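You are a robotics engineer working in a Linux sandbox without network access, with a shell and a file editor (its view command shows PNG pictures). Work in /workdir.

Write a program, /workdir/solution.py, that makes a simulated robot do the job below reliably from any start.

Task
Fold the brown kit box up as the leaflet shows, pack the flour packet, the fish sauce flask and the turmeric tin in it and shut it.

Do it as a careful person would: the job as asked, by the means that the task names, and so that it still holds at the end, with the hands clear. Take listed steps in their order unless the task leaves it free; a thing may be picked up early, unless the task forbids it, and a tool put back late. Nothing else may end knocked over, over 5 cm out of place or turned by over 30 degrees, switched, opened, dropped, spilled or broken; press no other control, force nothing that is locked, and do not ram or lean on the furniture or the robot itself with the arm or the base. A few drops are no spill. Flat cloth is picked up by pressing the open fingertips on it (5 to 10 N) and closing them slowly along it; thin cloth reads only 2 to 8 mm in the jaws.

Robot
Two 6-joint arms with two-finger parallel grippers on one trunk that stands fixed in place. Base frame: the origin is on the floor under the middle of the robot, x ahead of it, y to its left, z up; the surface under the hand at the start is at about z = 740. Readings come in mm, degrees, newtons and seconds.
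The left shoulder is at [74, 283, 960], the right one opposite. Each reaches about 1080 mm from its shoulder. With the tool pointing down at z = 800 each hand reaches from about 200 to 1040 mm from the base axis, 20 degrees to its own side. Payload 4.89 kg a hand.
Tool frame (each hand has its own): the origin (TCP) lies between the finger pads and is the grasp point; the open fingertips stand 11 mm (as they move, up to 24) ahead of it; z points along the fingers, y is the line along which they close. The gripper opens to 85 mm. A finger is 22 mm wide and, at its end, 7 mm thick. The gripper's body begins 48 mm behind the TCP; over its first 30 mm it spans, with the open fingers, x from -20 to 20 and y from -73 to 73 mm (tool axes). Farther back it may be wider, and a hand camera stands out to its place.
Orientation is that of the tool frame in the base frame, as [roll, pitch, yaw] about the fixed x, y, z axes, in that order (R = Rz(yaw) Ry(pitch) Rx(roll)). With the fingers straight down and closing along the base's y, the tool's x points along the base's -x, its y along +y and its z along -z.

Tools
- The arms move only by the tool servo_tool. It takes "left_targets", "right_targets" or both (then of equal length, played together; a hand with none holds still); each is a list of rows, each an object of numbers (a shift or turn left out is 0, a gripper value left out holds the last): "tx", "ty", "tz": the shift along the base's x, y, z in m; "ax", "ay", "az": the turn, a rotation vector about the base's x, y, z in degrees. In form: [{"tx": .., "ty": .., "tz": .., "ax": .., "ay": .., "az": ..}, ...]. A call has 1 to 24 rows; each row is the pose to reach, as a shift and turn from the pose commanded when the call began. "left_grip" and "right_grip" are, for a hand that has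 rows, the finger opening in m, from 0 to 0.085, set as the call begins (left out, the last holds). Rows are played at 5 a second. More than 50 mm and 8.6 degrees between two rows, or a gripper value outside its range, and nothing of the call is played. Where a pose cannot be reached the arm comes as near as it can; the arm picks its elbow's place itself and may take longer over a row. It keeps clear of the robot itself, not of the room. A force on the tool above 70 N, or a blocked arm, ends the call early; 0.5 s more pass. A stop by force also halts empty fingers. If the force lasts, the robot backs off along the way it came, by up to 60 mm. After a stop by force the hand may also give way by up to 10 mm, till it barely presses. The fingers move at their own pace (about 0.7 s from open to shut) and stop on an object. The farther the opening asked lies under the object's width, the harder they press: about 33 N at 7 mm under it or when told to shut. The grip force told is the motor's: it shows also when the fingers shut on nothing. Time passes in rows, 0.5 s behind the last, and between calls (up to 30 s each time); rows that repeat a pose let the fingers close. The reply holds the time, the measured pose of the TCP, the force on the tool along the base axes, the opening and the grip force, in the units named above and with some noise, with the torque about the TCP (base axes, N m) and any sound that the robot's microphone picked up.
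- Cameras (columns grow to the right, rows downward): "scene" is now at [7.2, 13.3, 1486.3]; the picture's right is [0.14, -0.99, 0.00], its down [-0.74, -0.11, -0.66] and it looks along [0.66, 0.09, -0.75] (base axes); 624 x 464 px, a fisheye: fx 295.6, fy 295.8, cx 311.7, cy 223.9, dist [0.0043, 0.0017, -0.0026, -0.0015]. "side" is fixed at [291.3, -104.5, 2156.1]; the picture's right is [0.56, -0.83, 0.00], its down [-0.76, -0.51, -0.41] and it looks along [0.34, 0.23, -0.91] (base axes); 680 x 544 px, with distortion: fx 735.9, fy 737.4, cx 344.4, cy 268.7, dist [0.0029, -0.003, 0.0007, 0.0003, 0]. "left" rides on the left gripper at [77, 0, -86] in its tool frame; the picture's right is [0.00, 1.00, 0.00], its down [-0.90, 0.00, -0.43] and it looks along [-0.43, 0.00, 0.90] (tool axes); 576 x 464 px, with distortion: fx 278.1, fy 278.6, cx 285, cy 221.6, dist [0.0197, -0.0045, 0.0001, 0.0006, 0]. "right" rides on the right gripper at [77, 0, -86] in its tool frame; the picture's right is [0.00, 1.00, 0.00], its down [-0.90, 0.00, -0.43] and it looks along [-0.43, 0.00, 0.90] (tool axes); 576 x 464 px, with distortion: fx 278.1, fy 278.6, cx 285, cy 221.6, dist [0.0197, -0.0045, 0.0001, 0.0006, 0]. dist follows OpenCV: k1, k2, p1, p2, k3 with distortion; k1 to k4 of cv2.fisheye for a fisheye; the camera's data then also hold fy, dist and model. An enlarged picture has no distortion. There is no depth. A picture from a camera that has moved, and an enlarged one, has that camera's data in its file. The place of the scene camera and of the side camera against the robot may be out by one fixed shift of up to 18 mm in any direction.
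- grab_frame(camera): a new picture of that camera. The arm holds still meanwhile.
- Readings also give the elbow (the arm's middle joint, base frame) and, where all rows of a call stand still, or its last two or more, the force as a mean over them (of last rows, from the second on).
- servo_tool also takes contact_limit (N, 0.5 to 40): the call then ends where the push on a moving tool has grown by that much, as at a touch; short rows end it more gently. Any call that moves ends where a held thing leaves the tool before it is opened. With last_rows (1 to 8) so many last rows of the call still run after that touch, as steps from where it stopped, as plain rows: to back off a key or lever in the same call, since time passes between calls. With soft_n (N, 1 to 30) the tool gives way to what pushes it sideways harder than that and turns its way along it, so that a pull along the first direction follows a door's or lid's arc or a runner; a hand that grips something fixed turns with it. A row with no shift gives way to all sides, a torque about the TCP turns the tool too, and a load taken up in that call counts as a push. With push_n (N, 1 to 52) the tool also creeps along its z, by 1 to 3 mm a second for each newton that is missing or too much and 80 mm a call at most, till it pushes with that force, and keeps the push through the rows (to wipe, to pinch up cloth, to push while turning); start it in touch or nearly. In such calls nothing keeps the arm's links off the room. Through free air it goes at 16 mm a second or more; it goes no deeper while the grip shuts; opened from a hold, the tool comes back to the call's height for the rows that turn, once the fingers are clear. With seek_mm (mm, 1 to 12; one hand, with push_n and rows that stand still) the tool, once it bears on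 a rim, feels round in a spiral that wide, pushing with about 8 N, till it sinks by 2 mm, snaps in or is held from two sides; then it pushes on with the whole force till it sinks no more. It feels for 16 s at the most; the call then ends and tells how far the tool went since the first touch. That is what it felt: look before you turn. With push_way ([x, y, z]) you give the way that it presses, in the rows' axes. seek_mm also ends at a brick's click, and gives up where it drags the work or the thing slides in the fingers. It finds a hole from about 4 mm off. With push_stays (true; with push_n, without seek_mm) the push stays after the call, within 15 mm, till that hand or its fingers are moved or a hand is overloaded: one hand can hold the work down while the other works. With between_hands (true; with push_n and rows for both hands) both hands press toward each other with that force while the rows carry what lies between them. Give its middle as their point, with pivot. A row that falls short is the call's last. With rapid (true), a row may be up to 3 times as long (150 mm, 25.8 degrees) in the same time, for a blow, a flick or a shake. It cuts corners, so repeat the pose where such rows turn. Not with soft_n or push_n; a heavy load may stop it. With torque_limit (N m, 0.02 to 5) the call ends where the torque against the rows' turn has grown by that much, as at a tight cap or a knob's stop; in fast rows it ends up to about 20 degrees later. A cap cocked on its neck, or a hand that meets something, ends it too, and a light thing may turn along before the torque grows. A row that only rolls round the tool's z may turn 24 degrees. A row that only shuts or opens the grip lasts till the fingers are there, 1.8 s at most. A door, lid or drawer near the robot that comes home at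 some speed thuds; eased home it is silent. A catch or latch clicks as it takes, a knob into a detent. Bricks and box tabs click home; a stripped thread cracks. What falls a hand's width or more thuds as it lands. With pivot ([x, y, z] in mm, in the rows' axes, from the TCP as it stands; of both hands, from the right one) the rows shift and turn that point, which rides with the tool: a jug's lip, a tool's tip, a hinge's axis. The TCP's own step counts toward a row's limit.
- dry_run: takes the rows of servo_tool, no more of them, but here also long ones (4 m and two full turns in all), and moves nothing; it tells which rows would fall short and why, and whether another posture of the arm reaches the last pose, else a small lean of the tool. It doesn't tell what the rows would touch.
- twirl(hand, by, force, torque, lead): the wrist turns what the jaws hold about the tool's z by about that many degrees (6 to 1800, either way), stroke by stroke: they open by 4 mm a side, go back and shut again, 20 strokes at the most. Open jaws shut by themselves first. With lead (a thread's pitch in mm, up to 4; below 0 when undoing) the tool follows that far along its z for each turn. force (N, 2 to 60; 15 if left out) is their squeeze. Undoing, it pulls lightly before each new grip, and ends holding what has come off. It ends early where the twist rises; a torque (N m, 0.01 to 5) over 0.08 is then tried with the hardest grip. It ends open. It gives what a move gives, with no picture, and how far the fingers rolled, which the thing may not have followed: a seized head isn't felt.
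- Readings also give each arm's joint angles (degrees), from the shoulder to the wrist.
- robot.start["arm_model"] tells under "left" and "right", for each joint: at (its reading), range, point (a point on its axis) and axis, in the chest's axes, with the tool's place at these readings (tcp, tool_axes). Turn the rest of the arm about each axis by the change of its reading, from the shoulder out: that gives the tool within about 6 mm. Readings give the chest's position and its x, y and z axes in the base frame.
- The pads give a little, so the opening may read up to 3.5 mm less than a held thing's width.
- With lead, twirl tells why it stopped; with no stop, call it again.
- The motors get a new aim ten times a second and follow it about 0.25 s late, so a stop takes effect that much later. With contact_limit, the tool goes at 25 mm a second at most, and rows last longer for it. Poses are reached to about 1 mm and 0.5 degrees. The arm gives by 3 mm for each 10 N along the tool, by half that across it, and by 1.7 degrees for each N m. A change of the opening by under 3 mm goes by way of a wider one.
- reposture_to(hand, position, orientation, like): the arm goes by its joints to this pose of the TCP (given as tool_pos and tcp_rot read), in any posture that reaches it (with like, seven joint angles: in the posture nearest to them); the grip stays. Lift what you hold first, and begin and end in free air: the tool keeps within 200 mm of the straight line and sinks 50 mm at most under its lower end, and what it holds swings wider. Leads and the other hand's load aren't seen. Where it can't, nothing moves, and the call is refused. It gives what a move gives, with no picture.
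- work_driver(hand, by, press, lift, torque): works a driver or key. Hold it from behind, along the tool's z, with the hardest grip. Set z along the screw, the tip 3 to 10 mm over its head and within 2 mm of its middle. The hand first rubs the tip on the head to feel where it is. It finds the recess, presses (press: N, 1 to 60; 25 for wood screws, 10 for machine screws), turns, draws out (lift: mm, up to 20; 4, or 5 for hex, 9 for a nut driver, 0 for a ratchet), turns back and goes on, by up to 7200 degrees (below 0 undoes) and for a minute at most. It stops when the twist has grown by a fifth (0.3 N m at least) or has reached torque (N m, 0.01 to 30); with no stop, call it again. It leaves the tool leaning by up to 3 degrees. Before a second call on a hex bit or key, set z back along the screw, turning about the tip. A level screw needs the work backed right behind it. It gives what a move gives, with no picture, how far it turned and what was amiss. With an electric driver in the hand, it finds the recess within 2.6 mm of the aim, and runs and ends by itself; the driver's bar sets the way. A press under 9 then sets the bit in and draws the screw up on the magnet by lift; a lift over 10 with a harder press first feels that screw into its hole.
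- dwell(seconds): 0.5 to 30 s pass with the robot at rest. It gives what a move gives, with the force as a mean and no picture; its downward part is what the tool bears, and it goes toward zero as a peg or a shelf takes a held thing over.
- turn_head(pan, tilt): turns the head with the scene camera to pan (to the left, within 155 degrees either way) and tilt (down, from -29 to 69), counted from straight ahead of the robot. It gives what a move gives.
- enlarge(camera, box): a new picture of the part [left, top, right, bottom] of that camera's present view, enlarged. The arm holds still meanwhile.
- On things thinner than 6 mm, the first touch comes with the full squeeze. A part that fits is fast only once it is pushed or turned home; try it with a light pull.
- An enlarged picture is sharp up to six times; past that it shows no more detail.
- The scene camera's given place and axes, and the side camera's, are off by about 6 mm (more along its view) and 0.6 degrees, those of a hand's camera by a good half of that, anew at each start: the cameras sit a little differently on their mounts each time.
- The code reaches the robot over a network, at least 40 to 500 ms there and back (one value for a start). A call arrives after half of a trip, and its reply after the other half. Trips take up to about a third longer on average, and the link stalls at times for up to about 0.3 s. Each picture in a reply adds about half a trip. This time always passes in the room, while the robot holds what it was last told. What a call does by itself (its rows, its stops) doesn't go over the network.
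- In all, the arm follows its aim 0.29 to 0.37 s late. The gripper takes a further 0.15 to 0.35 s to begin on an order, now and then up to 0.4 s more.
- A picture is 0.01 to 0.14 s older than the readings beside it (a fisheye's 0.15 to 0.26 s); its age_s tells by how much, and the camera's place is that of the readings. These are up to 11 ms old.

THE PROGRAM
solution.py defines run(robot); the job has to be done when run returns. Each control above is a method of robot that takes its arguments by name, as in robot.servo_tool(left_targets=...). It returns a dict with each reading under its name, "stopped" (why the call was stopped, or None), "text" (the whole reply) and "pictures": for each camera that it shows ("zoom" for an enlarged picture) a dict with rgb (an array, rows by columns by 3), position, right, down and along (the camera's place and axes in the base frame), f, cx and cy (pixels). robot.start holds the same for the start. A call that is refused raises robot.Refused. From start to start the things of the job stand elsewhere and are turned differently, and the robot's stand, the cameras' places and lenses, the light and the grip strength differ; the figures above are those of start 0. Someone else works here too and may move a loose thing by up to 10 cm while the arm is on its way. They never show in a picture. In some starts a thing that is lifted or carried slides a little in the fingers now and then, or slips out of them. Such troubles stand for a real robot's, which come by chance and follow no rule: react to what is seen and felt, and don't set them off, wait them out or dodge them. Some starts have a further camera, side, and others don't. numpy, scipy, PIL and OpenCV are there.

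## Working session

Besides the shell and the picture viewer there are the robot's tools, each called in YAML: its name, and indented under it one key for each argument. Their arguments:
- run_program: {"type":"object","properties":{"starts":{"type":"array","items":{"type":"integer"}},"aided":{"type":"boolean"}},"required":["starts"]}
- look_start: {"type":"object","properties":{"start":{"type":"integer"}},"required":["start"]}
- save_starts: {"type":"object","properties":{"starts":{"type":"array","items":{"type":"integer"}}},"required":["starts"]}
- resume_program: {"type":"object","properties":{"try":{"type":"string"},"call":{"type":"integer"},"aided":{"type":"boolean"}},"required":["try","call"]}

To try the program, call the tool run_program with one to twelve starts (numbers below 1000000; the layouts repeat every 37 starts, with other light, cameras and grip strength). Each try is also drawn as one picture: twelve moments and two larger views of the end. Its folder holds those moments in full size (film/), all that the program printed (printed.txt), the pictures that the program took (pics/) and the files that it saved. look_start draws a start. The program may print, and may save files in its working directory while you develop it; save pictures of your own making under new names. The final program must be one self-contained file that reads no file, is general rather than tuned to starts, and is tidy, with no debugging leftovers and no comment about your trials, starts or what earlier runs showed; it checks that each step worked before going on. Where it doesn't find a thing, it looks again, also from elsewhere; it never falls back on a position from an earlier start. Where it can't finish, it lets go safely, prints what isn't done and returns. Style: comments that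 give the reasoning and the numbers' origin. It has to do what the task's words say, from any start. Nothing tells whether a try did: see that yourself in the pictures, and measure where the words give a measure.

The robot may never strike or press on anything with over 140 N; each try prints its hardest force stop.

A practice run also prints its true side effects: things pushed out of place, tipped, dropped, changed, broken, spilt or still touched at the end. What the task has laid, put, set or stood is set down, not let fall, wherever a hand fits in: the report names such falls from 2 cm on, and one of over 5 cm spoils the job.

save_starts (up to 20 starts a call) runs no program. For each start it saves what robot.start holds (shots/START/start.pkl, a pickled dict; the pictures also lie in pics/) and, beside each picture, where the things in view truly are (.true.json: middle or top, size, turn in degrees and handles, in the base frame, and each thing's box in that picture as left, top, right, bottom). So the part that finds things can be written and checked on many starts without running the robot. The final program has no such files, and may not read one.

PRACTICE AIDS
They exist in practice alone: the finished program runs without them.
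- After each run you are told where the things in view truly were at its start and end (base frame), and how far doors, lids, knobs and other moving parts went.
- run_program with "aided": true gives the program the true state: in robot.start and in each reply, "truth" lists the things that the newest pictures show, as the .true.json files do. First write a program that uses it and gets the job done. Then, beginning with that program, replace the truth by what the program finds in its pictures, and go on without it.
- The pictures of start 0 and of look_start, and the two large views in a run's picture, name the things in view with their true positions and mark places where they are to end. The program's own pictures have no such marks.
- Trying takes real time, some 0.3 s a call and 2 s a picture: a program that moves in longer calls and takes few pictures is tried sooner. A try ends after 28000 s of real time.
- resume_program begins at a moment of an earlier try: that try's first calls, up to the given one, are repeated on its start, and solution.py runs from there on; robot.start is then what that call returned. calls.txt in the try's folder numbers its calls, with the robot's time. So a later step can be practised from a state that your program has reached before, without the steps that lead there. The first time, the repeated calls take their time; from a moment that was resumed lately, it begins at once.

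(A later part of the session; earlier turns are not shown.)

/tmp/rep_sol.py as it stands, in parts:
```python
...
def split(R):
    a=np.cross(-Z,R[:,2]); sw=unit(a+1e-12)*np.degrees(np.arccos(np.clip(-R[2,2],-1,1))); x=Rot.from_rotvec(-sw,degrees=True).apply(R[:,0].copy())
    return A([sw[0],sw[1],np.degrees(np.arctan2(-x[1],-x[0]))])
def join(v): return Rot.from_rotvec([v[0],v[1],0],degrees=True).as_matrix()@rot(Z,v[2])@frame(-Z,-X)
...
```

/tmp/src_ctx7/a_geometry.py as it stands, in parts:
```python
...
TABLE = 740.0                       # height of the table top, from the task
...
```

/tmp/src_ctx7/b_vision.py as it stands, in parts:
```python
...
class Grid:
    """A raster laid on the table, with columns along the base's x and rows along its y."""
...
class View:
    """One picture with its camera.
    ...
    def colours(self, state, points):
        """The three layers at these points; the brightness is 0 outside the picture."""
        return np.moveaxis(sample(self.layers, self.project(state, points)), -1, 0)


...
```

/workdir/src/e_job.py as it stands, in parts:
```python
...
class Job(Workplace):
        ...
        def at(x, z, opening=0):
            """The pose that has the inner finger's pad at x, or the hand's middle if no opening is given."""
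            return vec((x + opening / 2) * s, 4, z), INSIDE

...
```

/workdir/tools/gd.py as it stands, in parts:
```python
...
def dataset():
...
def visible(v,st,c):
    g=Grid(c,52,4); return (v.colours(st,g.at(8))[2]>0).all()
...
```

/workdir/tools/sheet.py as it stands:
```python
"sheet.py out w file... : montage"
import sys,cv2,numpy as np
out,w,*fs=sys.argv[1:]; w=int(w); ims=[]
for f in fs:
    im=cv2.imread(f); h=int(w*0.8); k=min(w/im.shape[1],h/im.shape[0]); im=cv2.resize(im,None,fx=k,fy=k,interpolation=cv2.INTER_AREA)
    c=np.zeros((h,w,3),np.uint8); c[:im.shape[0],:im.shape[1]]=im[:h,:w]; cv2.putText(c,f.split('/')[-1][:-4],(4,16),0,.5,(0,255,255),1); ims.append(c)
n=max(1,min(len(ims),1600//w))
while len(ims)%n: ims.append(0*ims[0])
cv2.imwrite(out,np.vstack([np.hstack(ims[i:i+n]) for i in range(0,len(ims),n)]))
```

```bash
cd /workdir; ./brief | grep -v "^[0-9]* t[0-9]* drag" 
```

```text
/workdir/runs/041_start47
 survey x623.9 y-55.7 yaw-112.7 err[-1.1 0.3 0.3] edge 396.4 0.09 scene[-8.1 8.8 17.6 0.2 0.1 -0.3 0.1] left[2.6 2.5 -3.6 -0.2 0. -0.2 0.2] right[0.4 0. 0.7 -0.2 -0.1 0.3
== survey call 14 t29 real37 
 plan [651.6 -67.3 -112.7] [576.5 -43.7 -101.4] [501.3 -20. -90.1] {'turmeric tin', 'flour packet'}
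 good@19 left flour packet [496. 239.] 98 err[0. 2.] -1
 good@30 right turmeric tin [457. -225.] 0 err[-1. 1.] -0
 track@40 place_blank n394 a0.96 x623.9 y-55.6 yaw-112.8 err[-1.1 0.4 0.2] 
 plan [651.6 -67.2 -112.8] [576.5 -43.6 -101.4] [501.3 -20. -90.1] 
 track@52 place_blank n394 a0.04 x542.2 y-29.2 yaw-107.4 err[-0.8 0.8 -0.4] 
 plan [570.9 -38.1 -107.4] [536.1 -29.1 -98.7] [501.3 -20. -90.1] 
 track@63 place_blank n354 a0.06 x503.2 y-20.6 yaw-98.8 err[-0.8 0.4 0.2] 
 plan [532.8 -25.2 -98.8] [517.1 -22.6 -94.5] [501.3 -20. -90.1] 
 track@72 place_blank n342 a0.84 x485.9 y-19.6 yaw-94.2 err[-1.1 0.4 -0.2] 
 plan [515.8 -21.8 -94.2] [508.6 -20.9 -92.1] [501.3 -20. -90.1] 
 track@81 place_blank n339 a0.83 x478.3 y-19.2 yaw-92.1 err[-0.7 0.8 -0.1] 
 plan [508.3 -20.3 -92.1] [504.8 -20.2 -91.1] [501.3 -20. -90.1] 
 track@90 place_blank n337 a0.83 x474.1 y-19.6 yaw-90.7 err[-0.9 0.4 0.3] 
 plan [504.1 -20. -90.7] [502.7 -20. -90.4] [501.3 -20. -90.1] 
== place_blank call 92 t201 real384 
103 t238 raise_back_wall r [49.6 23.6 45.5] F[-0.5 8.3 4.5] w0.0 
 track@108 fold_back_wall n279 a0.72 x470.9 y-18.2 yaw-89.9 err[-1.1 0.8 0.1] back=72.5(72.2)
== fold_back_wall call 108 t252 real457 b=72.2
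113 t266 raise_front_wall r [176.3 -155.5 84.2] F[0.5 0.9 -0.6] w0.0 right hand out of reach, approached as far as the arm can: row 15 (row 15: the arm would meet the rob
122 t285 raise_front_wall r [51.4 -14.1 35.4] F[1.8 -4.3 6.9] w0.0 
 track@127 fold_front_wall n380 a0.86 x472.6 y-20.1 yaw-89.1 err[-1.4 0.9 -0.1] front=84.0(84.6) back=69.1(68.7)
== fold_front_wall call 127 t315 real541 b=68.7 f=84.6
 track@132 hold_front_wall n312 x469.5 y-20.3 yaw-89.3 err[-1.5 0.7 -0.3] front=89.1(90.1)
 track@142 fold_ear_pair n349 x469.6 y-20.3 yaw-89.4 err[-1.4 0.7 -0.4] right back ear=78.0(78.1) right front ear=87.6(88.0) back=63.7(63.3)
 track@146 fold_ears n421 a0.95 x469.7 y-20.6 yaw-89.4 err[-1.3 0.4 -0.4] front=84.4(85.0) back=63.6(63.3)
 track@152 hold_front_wall n366 x467.9 y-20.9 yaw-89.7 err[-1.1 0.1 0.3] front=89.6(90.3)
 track@163 fold_ear_pair n361 x468.5 y-20.8 yaw-89.7 err[-1.5 0.2 0.3] left back ear=77.3(77.4) left front ear=87.6(88.5) back=63.7(63.3)
== fold_ears call 163 t418 real725 b=63.3 f=89.9 lfe=88.5 lbe=77.4 rfe=88.0 rbe=78.1
 track@168 get_under_side_flap n349 x468.9 y-21.0 yaw-89.7 err[-1.1 1. 0.3] left outer=13.8(13.0)
 track@175 fold_left_wall n582 a0.90 x469.3 y-21.2 yaw-89.5 err[-0.7 0.8 0.5] front=84.5(85.2) back=63.3(62.7) left outer=36.5(36.3) left top=1.3(1.3) left inner=1.3(1.3)
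 track@181 hold_back_wall_upright n284 x472.8 y-20.0 yaw-91.4 err[-1.2 1. -0.4] back=88.0(88.0) left outer=34.1(33.9)
189 t483 roll_wall l [-87.7 5.8 21.] F[9.5 3.9 1.8] w25.4 
192 t491 push<roll_wall l [-89.9 5.5 7.4] F[-5.4 -5. 48.6] w9.9 heard: click, click
193 t493 roll_wall l [-90.2 4.3 7.3] F[2.4 -0. 10.6] w17.6 
== fold_left_wall call 193 t493 real861 b=89.1 f=84.9 lfe=89.5 lbe=89.5 lo=89.6 li=86.1 lt=94.3 rfe=87.7 rbe=88.7
 track@198 fold_right_wall n250 x470.6 y-18.1 yaw-91.7 err[-1.4 0.9 0.3] front=85.0(85.4) back=89.2(89.2)
 track@203 get_under_side_flap n227 x491.4 y-18.4 yaw-91.6 err[-0.6 1.6 0.4] right outer=13.7(13.9)
210 t528 roll_wall r [87.4 4. 20.1] F[-8.8 0.6 2.7] w25.1 
213 t536 push<roll_wall r [91.3 4.9 7.2] F[8.2 -7.8 46.2] w9.3 heard: click, click
214 t538 roll_wall r [91. 4.2 7.4] F[0.4 -0.1 11.4] w17.6 
215 t541 grip r [90.3 4.4 7.7] F[1.7 -1.8 12.2] w19.6 
 track@219 fold_right_wall n251 a0.85 x491.4 y-19.0 yaw-91.5 err[-1.6 1. 0.5] lid=-4.5(-0.3)
== fold_right_wall call 219 t548 real950 b=86.9 f=85.6 lfe=89.5 lbe=89.5 lo=89.6 li=86.7 lt=92.7 rfe=89.5 rbe=89.5 ro=89.6 ri=86.4 rt=93.0
 good@221 right fish sauce flask [586.5 -449.5] 30 err[0.5 0.5] 1
 track@227 lower_in<pack n241 a0.85 x491.5 y-18.9 yaw-91.5 err[-1.5 1.1 0.5] 
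 peek ('packet', 5992) ('flask', 528) ('tin', 0)
 packed fish sauce flask [33. 4.3 11.] yaw -1.0 tilt 0
== pack call 236 t582 real984 
 good@238 left flour packet [498. 380.5] 98 err[-1. -1.5] 0
 track@244 lower_in<pack n243 a0.85 x491.9 y-19.6 yaw-91.4 err[-1.1 0.4 0.6] 
 peek ('packet', 9560) ('flask', 612) ('tin', 0)
 packed flour packet [-32.8 5.3 11.] yaw -2.0 tilt 0
== pack call 253 t617 real1017 
 good@255 right turmeric tin [658. -352.] 0 err[0. 0.] -0
 track@261 lower_in<pack n244 a0.85 x491.9 y-20.2 yaw-91.5 err[-1.1 0.8 0.5] 
 peek ('packet', 11496) ('flask', 592) ('tin', 1972)
 packed turmeric tin [-24.3 2.5 28.] yaw 9.0 tilt 0
== pack call 270 t649 real1045 
 track@271 fold_lid_flaps n245 a0.85 x491.8 y-20.3 yaw-91.5 err[-1.2 0.7 0.5] lid=-4.5(-0.3)
 track@275 fold_lid_flaps n182 x489.3 y-20.2 yaw-91.5 err[-1.7 0.8 -0.5] 
 track@279 fold_flap n247 x488.8 y-19.6 yaw-91.6 err[-2.2 0.4 0.4] tuck=58.1(56.3) lid=-2.3(2.8)
 track@285 fold_flap n241 x489.1 y-20.1 yaw-91.6 err[-1.9 -0.1 0.4] right wing=90.8(89.8) lid=-2.3(2.9)
 track@292 hold_front_wall n210 x488.5 y-19.6 yaw-91.5 err[-1.5 0.4 -0.5] front=91.1(89.3)
 track@300 fold_flap n216 x487.2 y-19.7 yaw-91.3 err[-1.8 0.3 -0.3] left wing=90.6(131.0) lid=-1.8(-1.7)
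== fold_lid_flaps call 302 t731 real1202 b=89.7 f=89.9 t=55.6 lfe=89.5 lbe=89.5 lo=89.6 li=87.3 lt=92.1 lw=90.3 rfe=89.5 rbe=89.5 ro=89.6 ri=87.0 rt=92.5 rw=85.2
 track@303 shut_lid n237 a0.76 x487.2 y-19.8 yaw-91.3 err[-1.8 0.2 -0.3] lid=-1.8(-1.3) tuck=55.6(55.6)
 track@320 lid_is_shut<shut_lid n377 a0.94 x475.0 y-19.4 yaw-91.3 err[-2. 0.6 -0.3] 
== shut_lid call 322 t777 real1277 b=91.0 f=89.2 l=91.4 t=88.3 lfe=89.5 lbe=89.5 lo=89.6 li=87.5 lt=92.0 lw=90.2 rfe=89.5 rbe=89.5 ro=89.6 ri=87.1 rt=92.3 rw=89.2
```

View /workdir/runs/041_start47/film.png

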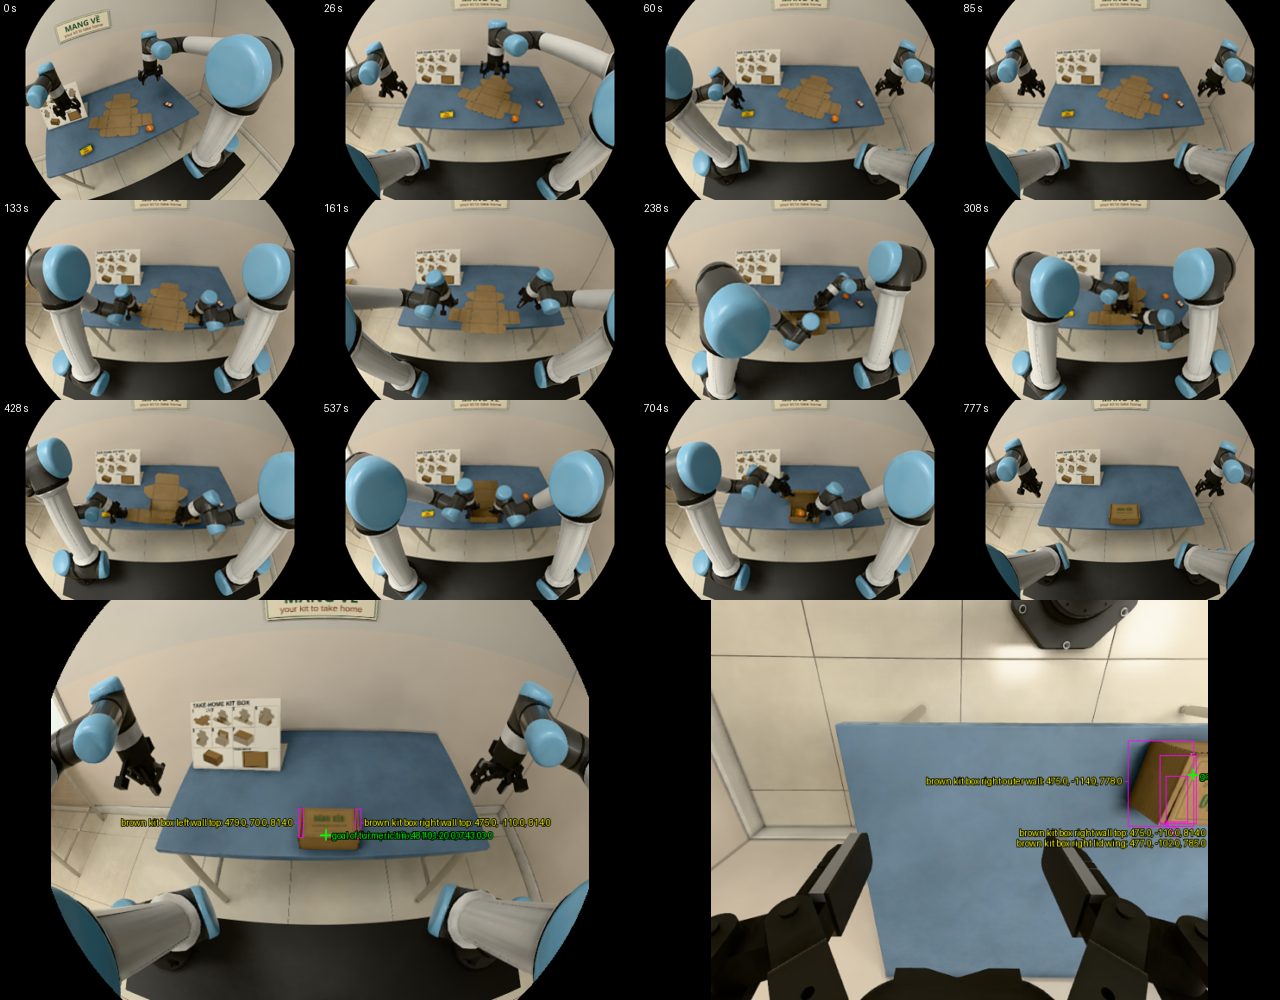

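```bash
cd /workdir && sed -n '/^41 /,/^92 /p' L/moves.txt | grep -v "good@\|enlarge\|grab_frame\|stand_clear\|search\|agreement" | cut -c1-200 | sed 's/move_both<drag//; s/  */ /g'; ls exp | tr '\n' ' '; cat runs/039*/log.txt | cut -c1-160 | head -30
```

```text
 plan [ 651.6 -67.2 -112.8] [ 576.5 -43.6 -101.4] [501.3 -20. -90.1] 
43 t95 l [-189.3 703.3 10.7] F[-0.6 0.5 0.6] w0.0 r [189.5 544.7 11.9] F[-0.1 -0.7 -1. ] w0.0 
44 t97 l [-188.1 703. 5.2] F[ 2.6 -0.9 7.5] w0.0 r [188.4 544.5 5.1] F[-0.2 -2.3 12.2] w0.0 
46 t103 l [-217.9 589.9 5.2] F[0.9 3.1 7.2] w0.0 r [181.8 509.3 5.1] F[0.9 3.1 8.9] w0.0 
47 t109 l [-240.2 472. 2.5] F[0.4 3.1 5.7] w0.0 r [168.8 473.2 5.2] F[1.2 3.9 9.6] w0.0 
48 t110 l [-240.2 471.8 2.5] F[1.2 3.7 5.9] w0.0 r [168.7 473.1 5.2] F[1.4 3.9 9.1] w0.0 
49 t112 l [-240.6 470.7 120.5] F[-0.4 0.4 0.8] w0.0 r [168.8 470.9 121.2] F[ 0.3 -0.7 0.2] w0.0 
 track@52 place_blank n394 a0.04 x542.2 y-29.2 yaw-107.4 err[-0.8 0.8 -0.4] 
 plan [ 570.9 -38.1 -107.4] [536.1 -29.1 -98.7] [501.3 -20. -90.1] 
55 t125 l [-195.4 603. 12.7] F[-0.4 -0.2 0.1] w0.0 r [196.3 481.4 10.5] F[-0.1 -0.5 -0.7] w0.0 
56 t127 l [-195.5 603.1 5.2] F[-1.3 -1.7 9.4] w0.0 r [195.4 481.4 5. ] F[0.4 1. 9.7] w0.0 
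58 t133 l [-209.4 517.5 5.1] F[-0.1 3.5 8.6] w0.0 r [196.5 475.5 5.2] F[-0.3 3.4 10. ] w0.0 
59 t137 l [-213.9 472.3 2.6] F[-0.4 2.2 2.6] w0.0 r [196. 472.8 5. ] F[1.6 2.2 9.2] w0.0 
60 t138 l [-212.8 470.4 122.9] F[ 0.6 -0.2 0.3] w0.0 r [194.7 470.9 120.8] F[ 0.4 -0.2 -0.1] w0.0 
 track@63 place_blank n354 a0.06 x503.2 y-20.6 yaw-98.8 err[-0.8 0.4 0.2] 
 plan [532.8 -25.2 -98.8] [517.1 -22.6 -94.5] [501.3 -20. -90.1] 
66 t151 l [-202.8 534.2 11.1] F[ 0.2 0.1 -1. ] w0.0 r [202.8 472.1 11.6] F[0.1 0.8 0.6] w0.0 
67 t154 l [-203.1 534.7 5.2] F[-3. -1.5 8.4] w0.0 r [202.9 472.4 5.1] F[-0.3 -2.4 9.9] w0.0 
69 t159 l [-204.4 474.1 5.1] F[-1.5 4.6 8.9] w0.0 r [204.5 472.3 5. ] F[-0.4 -0.6 10.8] w0.0 
70 t161 l [-204.5 472.1 121.6] F[-0.3 0. 0.3] w0.0 r [203.5 470.6 120.6] F[0. 0.2 0.5] w0.0 
 track@72 place_blank n342 a0.84 x485.9 y-19.6 yaw-94.2 err[-1.1 0.4 -0.2] 
 plan [515.8 -21.8 -94.2] [508.6 -20.9 -92.1] [501.3 -20. -90.1] 
75 t172 l [-201.9 501.3 11. ] F[0.9 0.5 0.1] w0.0 r [203.8 471. 10.7] F[-0.6 0.1 -0.6] w0.0 
76 t175 l [-204.2 501.1 5.2] F[ 2.1 -0.6 8.6] w0.0 r [204.7 471.9 5.2] F[-0.7 -0.6 6.9] w0.0 
78 t178 l [-204.9 473.3 5.2] F[1.2 2.6 6.4] w0.0 r [205.1 472.1 5.2] F[-2.5 0.9 10.7] w0.0 
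79 t179 l [-205.4 471.7 120.8] F[-0.4 -0.2 0.1] w0.0 r [207.1 470.5 119.6] F[-0. -1. -0.4] w0.0 
 track@81 place_blank n339 a0.83 x478.3 y-19.2 yaw-92.1 err[-0.7 0.8 -0.1] 
 plan [508.3 -20.3 -92.1] [504.8 -20.2 -91.1] [501.3 -20. -90.1] 
84 t191 l [-203.2 486.2 12.4] F[ 0.1 -0.1 -1. ] w0.0 r [203.7 468. 13.4] F[-0.3 0.1 0. ] w0.0 
85 t193 l [-204.2 486.4 5.1] F[-0.9 -1.7 10.1] w0.0 r [204.7 471.4 5. ] F[-1.2 -2. 10.5] w0.0 
87 t196 l [-203.8 473.7 5.2] F[-0.4 5.2 10.9] w0.0 r [205.7 472.6 5. ] F[-3. -1.6 11.6] w0.0 
88 t198 l [-203.7 471.7 120. ] F[ 1. -0.1 0.5] w0.0 r [205.6 472.1 120. ] F[-0.5 -0.1 -0.4] w0.0 
 track@90 place_blank n337 a0.83 x474.1 y-19.6 yaw-90.7 err[-0.9 0.4 0.3] 
e1.py e2.py e3.py e4.py e5.py e6.py e7.py f1.py f2.py f3.py lib.py p.py p2.py p3.py r.py r2.py r3.py scan.py scan2.py t1.py t2.py t3.py t4.py t5.py t6.py 4 t8 move_both<turn l [-146.7  700.2    5.6] F[ 0.2 -2.8 10.4] w0.2 r [  8.9 701.3   5.6] F[ 0.7 -4.4  9.7] w0.0 
5 t10 move_both<turn l [-145.6  653.8    5.8] F[-1.7  3.7  8.8] w0.2 r [ 10.8 654.8   5.5] F[1.6 2.8 8.2] w0.0 
FR floor 0 0 (-50, 0) got 0.0 [-36.  -1.] 0.46(9) 0.39(8)
10 t15 move_both<turn l [-145.3  665.8    5.6] F[-0.2 -0.7  9.8] w0.2 r [ 11.5 665.1   5.6] F[ 0.4 -2.5 11.9] w0.0 
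11 t17 move_both<turn l [-96.7 666.5   5.5] F[-4.2  0.4 10.9] w0.2 r [ 58.8 665.8   5.8] F[-3.9  0.2 12. ] w0.0 
FR floor 0 0 (0, -50) got 0.0 [  1. -48.] 0.39(11) 0.33(12)
16 t22 move_both<turn l [-96.8 665.9   5.8] F[-0.3 -3.7 12.7] w0.2 r [ 58.9 665.6   5.6] F[ 0.8 -2.5 11.6] w0.0 
17 t24 move_both<turn l [-97.3 706.3   4.8] F[-1.6 -4.5 10.4] w0.2 r [ 39.7 633.9   5.8] F[ 4.   3.1 12.3] w0.0 
FR floor 0 -30 (0, 0) got -14.0 [3.1 3.7] 0.46(10) 0.41(12)
22 t30 move_both<turn l [-104.   689.     5.8] F[-0.6 -0.1  8.4] w40.0 r [ 48.2 650.9   5.7] F[-0.7 -2.6 10.9] w40.9 
23 t32 move_both<turn l [-103.5  737.2    5.5] F[-1.6 -3.7 12. ] w41.3 r [ 48.5 700.    5.5] F[ 1.6 -4.6 12.8] w41.5 
FR floor 40 0 (50, 0) got -1.0 [29.9 -0.5] 0.34(12) 0.38(13)
29 t38 move_both<turn l [-101.9  720.7    5.6] F[-0.6 -1.5 10.2] w40.6 r [ 47.3 679.4   5.7] F[ 1.3 -1.8  8.7] w40.4 
30 t40 move_both<turn l [-93.5 682.5   5.5] F[-2.3  4.7  9.1] w41.2 r [ 56.9 718.8   5.8] F[-0.1 -6.3 12.1] w41.2 
FR floor 40 30 (0, 0) got 9.0 [ 2.9 -3.4] 0.58(9) 0.52(12)
36 t46 move_both<turn l [-21.8 692.    5.8] F[ 2.1 -1.9 10.1] w0.2 r [176.4 671.9  86.9] F[0.6 0.3 0.7] w0.0 
37 t48 move_both<turn l [-23.3 645.5   5.7] F[-1.4  2.7  8.7] w0.2 r [176.1 622.4  86.6] F[0.1 0.4 0. ] w0.0 
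FR one 0 0 (-50, 0) got 1.0 [-30.9   0.5] 0.35(9) inf(0)
42 t53 move_both<turn l [-22.4 661.6   5.6] F[-1.5 -0.7  9.7] w61.2 r [177.3 643.2  86.2] F[-0.1  0.3 -0.1] w59.8 
43 t56 move_both<turn l [-22.7 711.6   6. ] F[-0.9 -0.6  9.8] w60.3 r [177.3 694.3  86.3] F[-0.4  0.5  0. ] w59.8 
FR one 60 0 (50, 0) got -2.0 [32.9 -3. ] 0.11(10) inf(0)
49 t62 move_both<turn l [-20.2 693.6   5.6] F[-0.3 -1.4 10.6] w60.6 r [177.9 669.4  87.2] F[0.  0.2 0.4] w59.8 
50 t64 move_both<turn l [-68.2 693.9   5.3] F[ 3.7 -0.9 10.1] w61.1 r [128.7 668.5  86.6] F[-0.2 -0.2  0.4] w59.8 
FR one 60 0 (0, 50) got -2.0 [ 1.9 40. ] 0.38(10) 0.71(0)
55 t70 move_both<turn l [-60.9 697.    2.4] F[-1.6 -2.2 12.8] w0.0 r [135.8 665.8  88.4] F[-0.4 -0.2  0.9] w0.3 
56 t72 move_both<turn l [-61.5 648.6   2.6] F[-0.2  3.   8.2] w0.0 r [137.7 614.5  88.9] F[ 1.2 -0.2 -0.6] w0.3 
FR one vert 0 0 (-50, 0) got 0.0 [-32.   0.] 0.37(8) -2.03(-1)
61 t80 move_both<turn l [-136.9  686.4    5.4] F[-0.3 -2.1 12. ] w0.0 r [ 17.2 662.6   5.6] F[-0.5  1.2  7.7] w0.3 
62 t82 move_both<turn l [-136.5  734.4    5.2] F[-1.5 -2.6  9.2] w0.0 r [ 18.6 711.5   5.3] F[ 1.8 -4.4 10.4] w0.3 
FR front 0 0 (50, 0) got 0.0 [47. -1.] 0.33(9) 0.46(10)
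```

```bash
cd /workdir && grep FR runs/038*/log.txt | cut -c1-160; cat exp/f2.py; grep -A3 "^def\|for " exp/f3.py | head -50
```

```text
FR A -20 (0, 0) depth 5 step 10 got -12.0 [4.3 0.8] 0.43(11) 0.43(7)
FR A 20 (0, 0) depth 10 step 10 got 12.0 [2.7 1.2] 0.44(14) 0.38(20)
FR A -20 (0, 0) depth 5 step 4 got -12.0 [5.3 0.8] 0.43(12) 0.43(8)
FR A 20 (0, 0) depth 10 step 4 got 12.0 [5.7 2.2] 0.36(20) 0.37(23)
FR N -20 (0, 0) depth 10 step 3 got -14.0 [ 4.1 -0.3] 0.33(20) 0.48(16)
FR N 20 (0, 0) depth 5 step 2 got 14.0 [2.9 0.3] 0.51(9) 0.55(11)
FR N -20 (0, 0) depth 14 step 3 got -15.0 [3.  1.2] 0.43(29) 0.46(22)
FR A 10 (-40, 0) depth 8 step 20 got 5.0 [-22.4  -1.4] 0.43(14) 0.31(14)
FR A 0 (50, 0) depth 5 step 10 got 0.0 [36.  1.] 0.38(10) 0.36(12)
def run(robot):
    r=_Proxy(robot); j=Job(r); j.overview=View('scene',r.start['pictures']['scene'])
    def pose():
        j.photo('scene'); b=_T['box']; return vec(*b['centre'][:2],b['yaw'])
    def turn(tag,pair,by,depth,step,shift=(0,0)):
        p0=pose(); pair=np.array(pair,float); piv=placed(PIVOT[None],*p0)[0]
        P=[placed(pair-PIVOT,*(piv+k*vec(*shift)),p0[2]+k*by) for k in np.linspace(0,1,6)]
        both=lambda pr,h:[against(j.local(*pl,3+h),-Z,from_above(hd,15)) for hd,pl in zip(HANDS,pr)]
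        j.move_both(both(P[0],40),both(P[0],5),grip=0); j.move_both(both(P[0],-depth),step=3,hold=1)
        j.move_both(*[both(p,-depth) for p in P[1:]],step=step,hold=1); F=[j.force(h) for h in HANDS]
        j.move_both(both(P[-1],40),step=20); p1=pose()
        log('FR',tag,by,shift,'depth',depth,'step',step,'got',p1[2]-p0[2],placed(PIVOT[None],*p1)[0]-piv,*[f"{np.hypot(*f[:2])/f[2]:.2f}({f[2]:.0f})" for f in F])
    A=[(-205,0),(205,0)]; N=[(-120,20),(120,20)]
    j.move_both([((-260,690,150),from_above('left',15)),((130,690,150),from_above('right',15))])
    turn('A',A,-20,5,10); turn('A',A,20,10,10); turn('A',A,-20,5,4); turn('A',A,20,10,4)
    turn('N',N,-20,10,3); turn('N',N,20,5,2); turn('N',N,-20,14,3)
    turn('A',A,10,8,20,(-40,0)); turn('A',A,0,5,10,(50,0))
def run(robot):
    r=_Proxy(robot); j=Job(r); j.overview=View('scene',r.start['pictures']['scene'])
    def pose():
        j.photo('scene'); b=_T['box']; return vec(*b['centre'][:2],b['yaw'])
--
        P=[placed(pair-PIVOT,*(piv+k*vec(*shift)),p0[2]+k*by) for k in np.linspace(0,1,4)]
        both=lambda pr,h:[against(j.local(*pl,3+h*(1 if z else 0)+(0 if z else 80)),-Z,R(hd)) for hd,pl,z in zip(HANDS,pr,(1,'one' not in tag))]
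        j.move_both(both(P[0],40),both(P[0],5),grip=grip); j.move_both(both(P[0],-depth),step=3,hold=1)
        j.move_both(*[both(p,-depth) for p in P[1:]],step=step,hold=1); F=[j.force(h) for h in HANDS]
        j.move_both(both(P[-1],40),step=20); p1=pose()
        log('FR',tag,grip,by,shift,'got',p1[2]-p0[2],placed(PIVOT[None],*p1)[0]-piv,*[f"{np.hypot(*f[:2])/f[2]:.2f}({f[2]:.0f})" for f in F])
    F=[(-78,10),(78,10)]; a=lambda h:from_above(h,18); f=lambda h:lean(lean(FRONT,-Y,15),X*SIDE[h],14); v=lambda h:from_above(h,0 if h=='left' else 30)
    j.move_both([((-200,690,150),a('left')),((70,690,150),a('right'))])
    turn('floor',F,a,0,0,(-50,0)); turn('floor',F,a,0,0,(0,-50)); turn('floor',F,a,0,-30); turn('floor',F,a,40,0,(50,0)); turn('floor',F,a,40,30)
```

```bash
cd /workdir && ls L/pics/*left.png L/pics/*right.png | tr '\n' ' '; grep -n "photo<_peek" L/moves.txt | cut -c1-80; python3 tools/sheet.py /tmp/s.jpg 500 $(ls L/pics/*_right.png L/pics/*_left.png | sort | tail -8 | head -6)
```

```text
L/pics/000_left.png L/pics/000_right.png L/pics/006_left.png L/pics/008_left.png L/pics/012_right.png L/pics/015_right.png L/pics/024_left.png L/pics/039_right.png L/pics/211_right.png L/pics/261_right.png L/pics/275_right.png L/pics/279_left.png L/pics/293_left.png L/pics/297_right.png L/pics/311_right.png L/pics/366_right.png L/pics/367_right.png 333:234 grab_frame {'camera': 'right'} photo<_peek
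356:251 grab_frame {'camera': 'left'} photo<_peek
379:268 grab_frame {'camera': 'right'} photo<_peek
```

View /tmp/s.jpg

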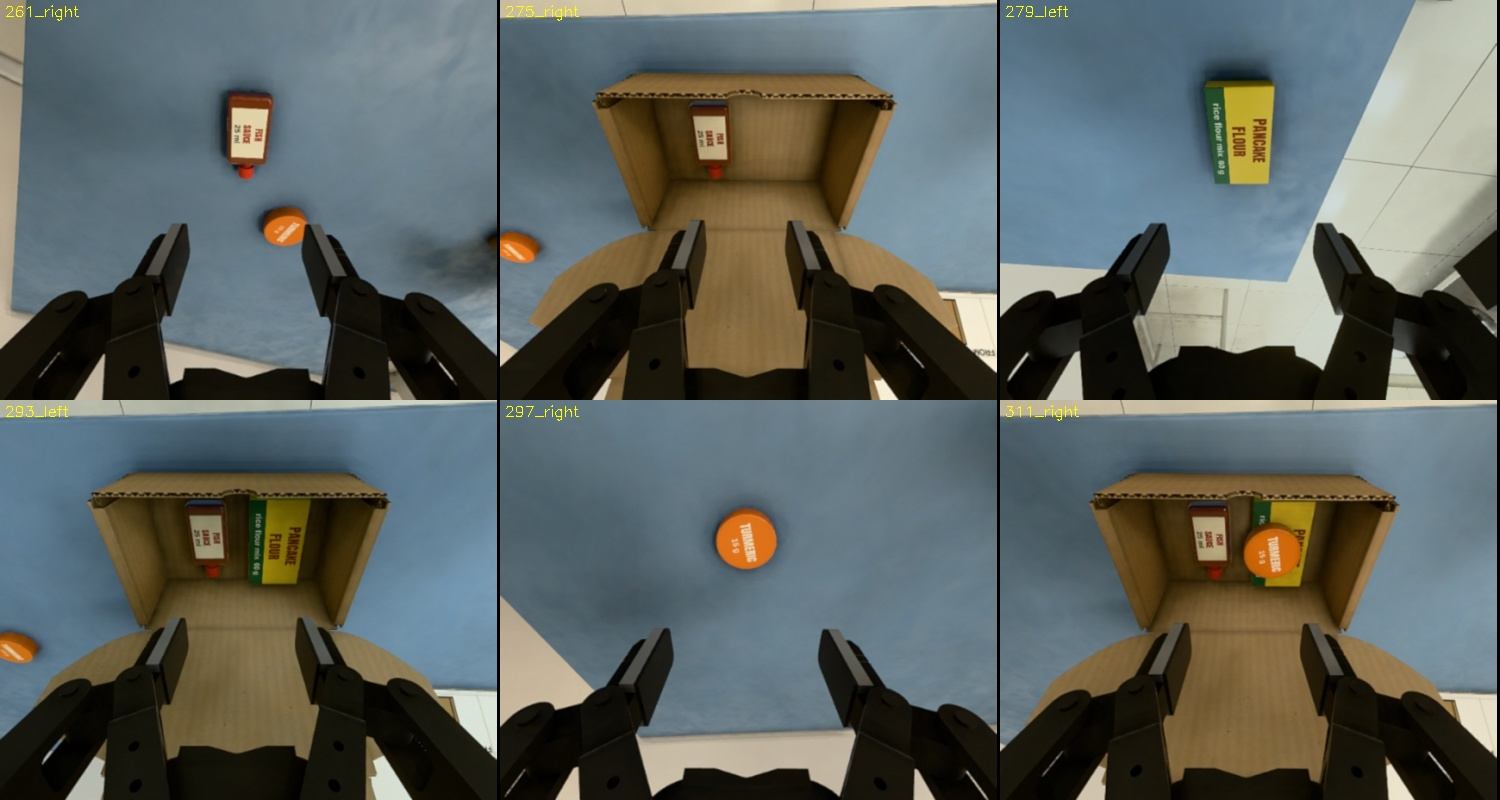

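```bash
cd /workdir && cat > tools/peek.py <<'EOF'
"colour statistics in the box for the peek pictures of a run"
import sys,glob,json,pickle,re,os
exec(compile(''.join(open(f).read() for f in sorted(glob.glob('/workdir/src/[a-e]_*.py'))),'sol','exec'))
from PIL import Image
def load(f):
    p=json.load(open(f[:-4]+'.json')); p={k:(np.array(v) if isinstance(v,list) and k!='dist' else v) for k,v in p.items()}; p['rgb']=np.array(Image.open(f).convert('RGB')); return p
def peeks(run):
    sts=sorted(glob.glob(run+'/state_*.pkl'),key=lambda s:int(re.findall(r'\d+',s)[-1])); S=pickle.load(open(sts[min(7,len(sts)-1)],'rb'))
    out=[]
    for f in sorted(glob.glob(run+'/pics/*_left.png')+glob.glob(run+'/pics/*_right.png')):
        p=load(f); l=(p['position']-S['origin'])@S['axes']
        if abs(l[0])<15 and abs(l[1]+110)<20 and abs(l[2]-220)<20:
            floor=Grid((0,0),(84,54),2).at(20-TABLE)@S['axes'].T+S['origin']
            out.append((f,View(f[:-4].split('_')[-1],p).colours(S['state'],floor)))
    return out
if __name__=='__main__':
    for f,c in peeks(sys.argv[1]):
        w,g,b=c; print(f)
        for n,m in dict(floorL=np.s_[20:45,5:35],flask=np.s_[12:50,50:68],stripe=np.s_[14:48,35:38],yellow=np.s_[14:48,14:30],mid=np.s_[22:36,22:36]).items():
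            print('  ',n,*[np.percentile(v[m],(5,50,95)).round(2) for v in (w,g,b,w-g)])
EOF
python3 tools/peek.py L
```

```text
L/pics/275_right.png
   floorL [0.91 1.   1.65] [0.54 0.6  1.17] [0.44 0.87 0.98] [0.38 0.4  0.47]
   flask [0.59 1.26 2.79] [0.33 0.67 1.6 ] [0.41 0.83 1.4 ] [0.25 0.49 1.36]
   stripe [0.9  0.99 1.12] [0.53 0.59 0.71] [0.72 0.93 0.99] [0.37 0.4  0.42]
   yellow [0.9  0.97 1.08] [0.53 0.58 0.67] [0.73 0.89 0.99] [0.37 0.39 0.41]
   mid [0.9  0.93 0.99] [0.53 0.55 0.59] [0.92 0.97 0.99] [0.37 0.38 0.4 ]
L/pics/293_left.png
   floorL [0.54 2.47 2.97] [1.17 1.92 2.55] [0.22 0.64 1.  ] [-0.37  0.48  0.8 ]
   flask [0.68 1.39 2.88] [0.39 0.75 1.65] [0.34 0.66 1.09] [0.29 0.51 1.4 ]
   stripe [0.24 0.5  0.57] [0.39 0.85 1.42] [0.33 0.42 0.79] [-1.01 -0.32  0.13]
   yellow [2.35 2.81 3.03] [1.68 2.32 2.62] [0.5  0.82 1.01] [0.4  0.42 0.82]
   mid [0.52 2.51 2.98] [0.44 1.99 2.55] [0.33 0.68 0.97] [-0.71  0.42  0.79]
L/pics/311_right.png
   floorL [0.7  2.07 3.05] [0.34 1.5  2.25] [0.35 1.48 1.7 ] [0.35 0.51 0.83]
   flask [0.59 1.17 2.82] [0.33 0.57 1.57] [0.41 0.81 1.39] [0.25 0.47 1.29]
   stripe [0.43 2.8  3.39] [0.55 1.99 2.56] [0.37 1.51 1.63] [-0.55  0.81  0.83]
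   yellow [0.69 2.51 3.09] [0.33 1.92 2.4 ] [0.89 1.44 1.7 ] [0.35 0.6  0.82]
   mid [0.65 2.24 2.88] [0.32 1.47 2.05] [1.52 1.58 1.74] [0.33 0.78 0.82]
```

```bash
cd /workdir && cat tools/gt.py; (time python3 tools/gt.py) 2>&1 | tail -12
```

```text
exec(open('/workdir/tools/gd.py').read().split("if __name__=='__main__':\n    D")[0])
D=dataset(); G=Grid((750,0),(420,720),2); R={k:[] for k in GOODS}; t0=time.time(); n=0
for tag,v,st,T in D:
    if tag[-1]=='s': continue
    for k,(c,a) in T.items():
        r=find_good(v,st,k,G); r=r and (*r,1); vis=visible(v,st,c); n+=1
        if r is None:
            if vis: print('MISS',tag,k)
            continue
        e=r[0]-c; ea=wrap(r[1]-a,180)*('tin' not in k)
        if np.linalg.norm(e)>15 or abs(ea)>6 or r[2]<.7: print('FALSE' if np.linalg.norm(e)>30 else 'weak',tag,k,e,ea,round(r[2],2),vis)
        else: R[k].append((*e,ea,r[2]))
for k in R: a=np.array(R[k]); print(k,len(a),'rms',np.sqrt((a[:,:3]**2).mean(0)),'max',abs(a[:,:3]).max(0),'score',np.percentile(a[:,3],[0,10,50,100])*100)
print((time.time()-t0)/n)
MISS s25r fish sauce flask
MISS s30l fish sauce flask
MISS s34r fish sauce flask
MISS 034.025r flour packet
flour packet 64 rms [2.4 2.8 0.7] max [ 8. 11.  2.] score [100. 100. 100. 100.]
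fish sauce flask 59 rms [2.4 2.7 1.6] max [8.5 7.5 4. ] score [100. 100. 100. 100.]
turmeric tin 60 rms [2.3 2.9 0. ] max [7. 8. 0.] score [100. 100. 100. 100.]
0.558903341823154

real	3m33.627s
user	3m26.880s
sys	0m8.575s
```

```bash
cd /workdir && cat > /tmp/t.py <<'EOF'
exec(open('/workdir/tools/gd.py').read().split("if __name__=='__main__':\n    D")[0])
D=dataset(); A=[]
for tag,v,st,T in D:
    if tag[-1]=='s' or 'flour packet' not in T: continue
    c,a=T['flour packet']
    if not visible(v,st,c): continue
    w,g,b=v.colours(st,Grid(c,50,2).at(17))
    A.append([4*((g>.5)&(g>k*w)&(b>.3)).sum() for k in(.65,.72,.76,.8)])
print(np.percentile(A,[0,3,10,50],axis=0))
EOF
python3 /tmp/t.py; cat > /tmp/t2.py <<'EOF'
import sys; sys.path.insert(0,'/workdir/tools')
from peek import *
for f,(w,g,b) in peeks('/workdir/L'): print([4*((g>.5)&(g>k*w)&(b>.3)).sum() for k in(.65,.72,.76,.8)])
EOF
python3 /tmp/t2.py
```

```text
[[  88.    80.    76.    60. ]
 [2391.9 1430.6  571.6  468.4]
 [4113.2 2738.8 1676.  1039.6]
 [4946.  4400.  3870.  2700. ]]
[np.int64(5992), np.int64(2216), np.int64(12), np.int64(0)]
[np.int64(9460), np.int64(5328), np.int64(4112), np.int64(3712)]
[np.int64(11372), np.int64(5592), np.int64(2624), np.int64(2248)]
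```

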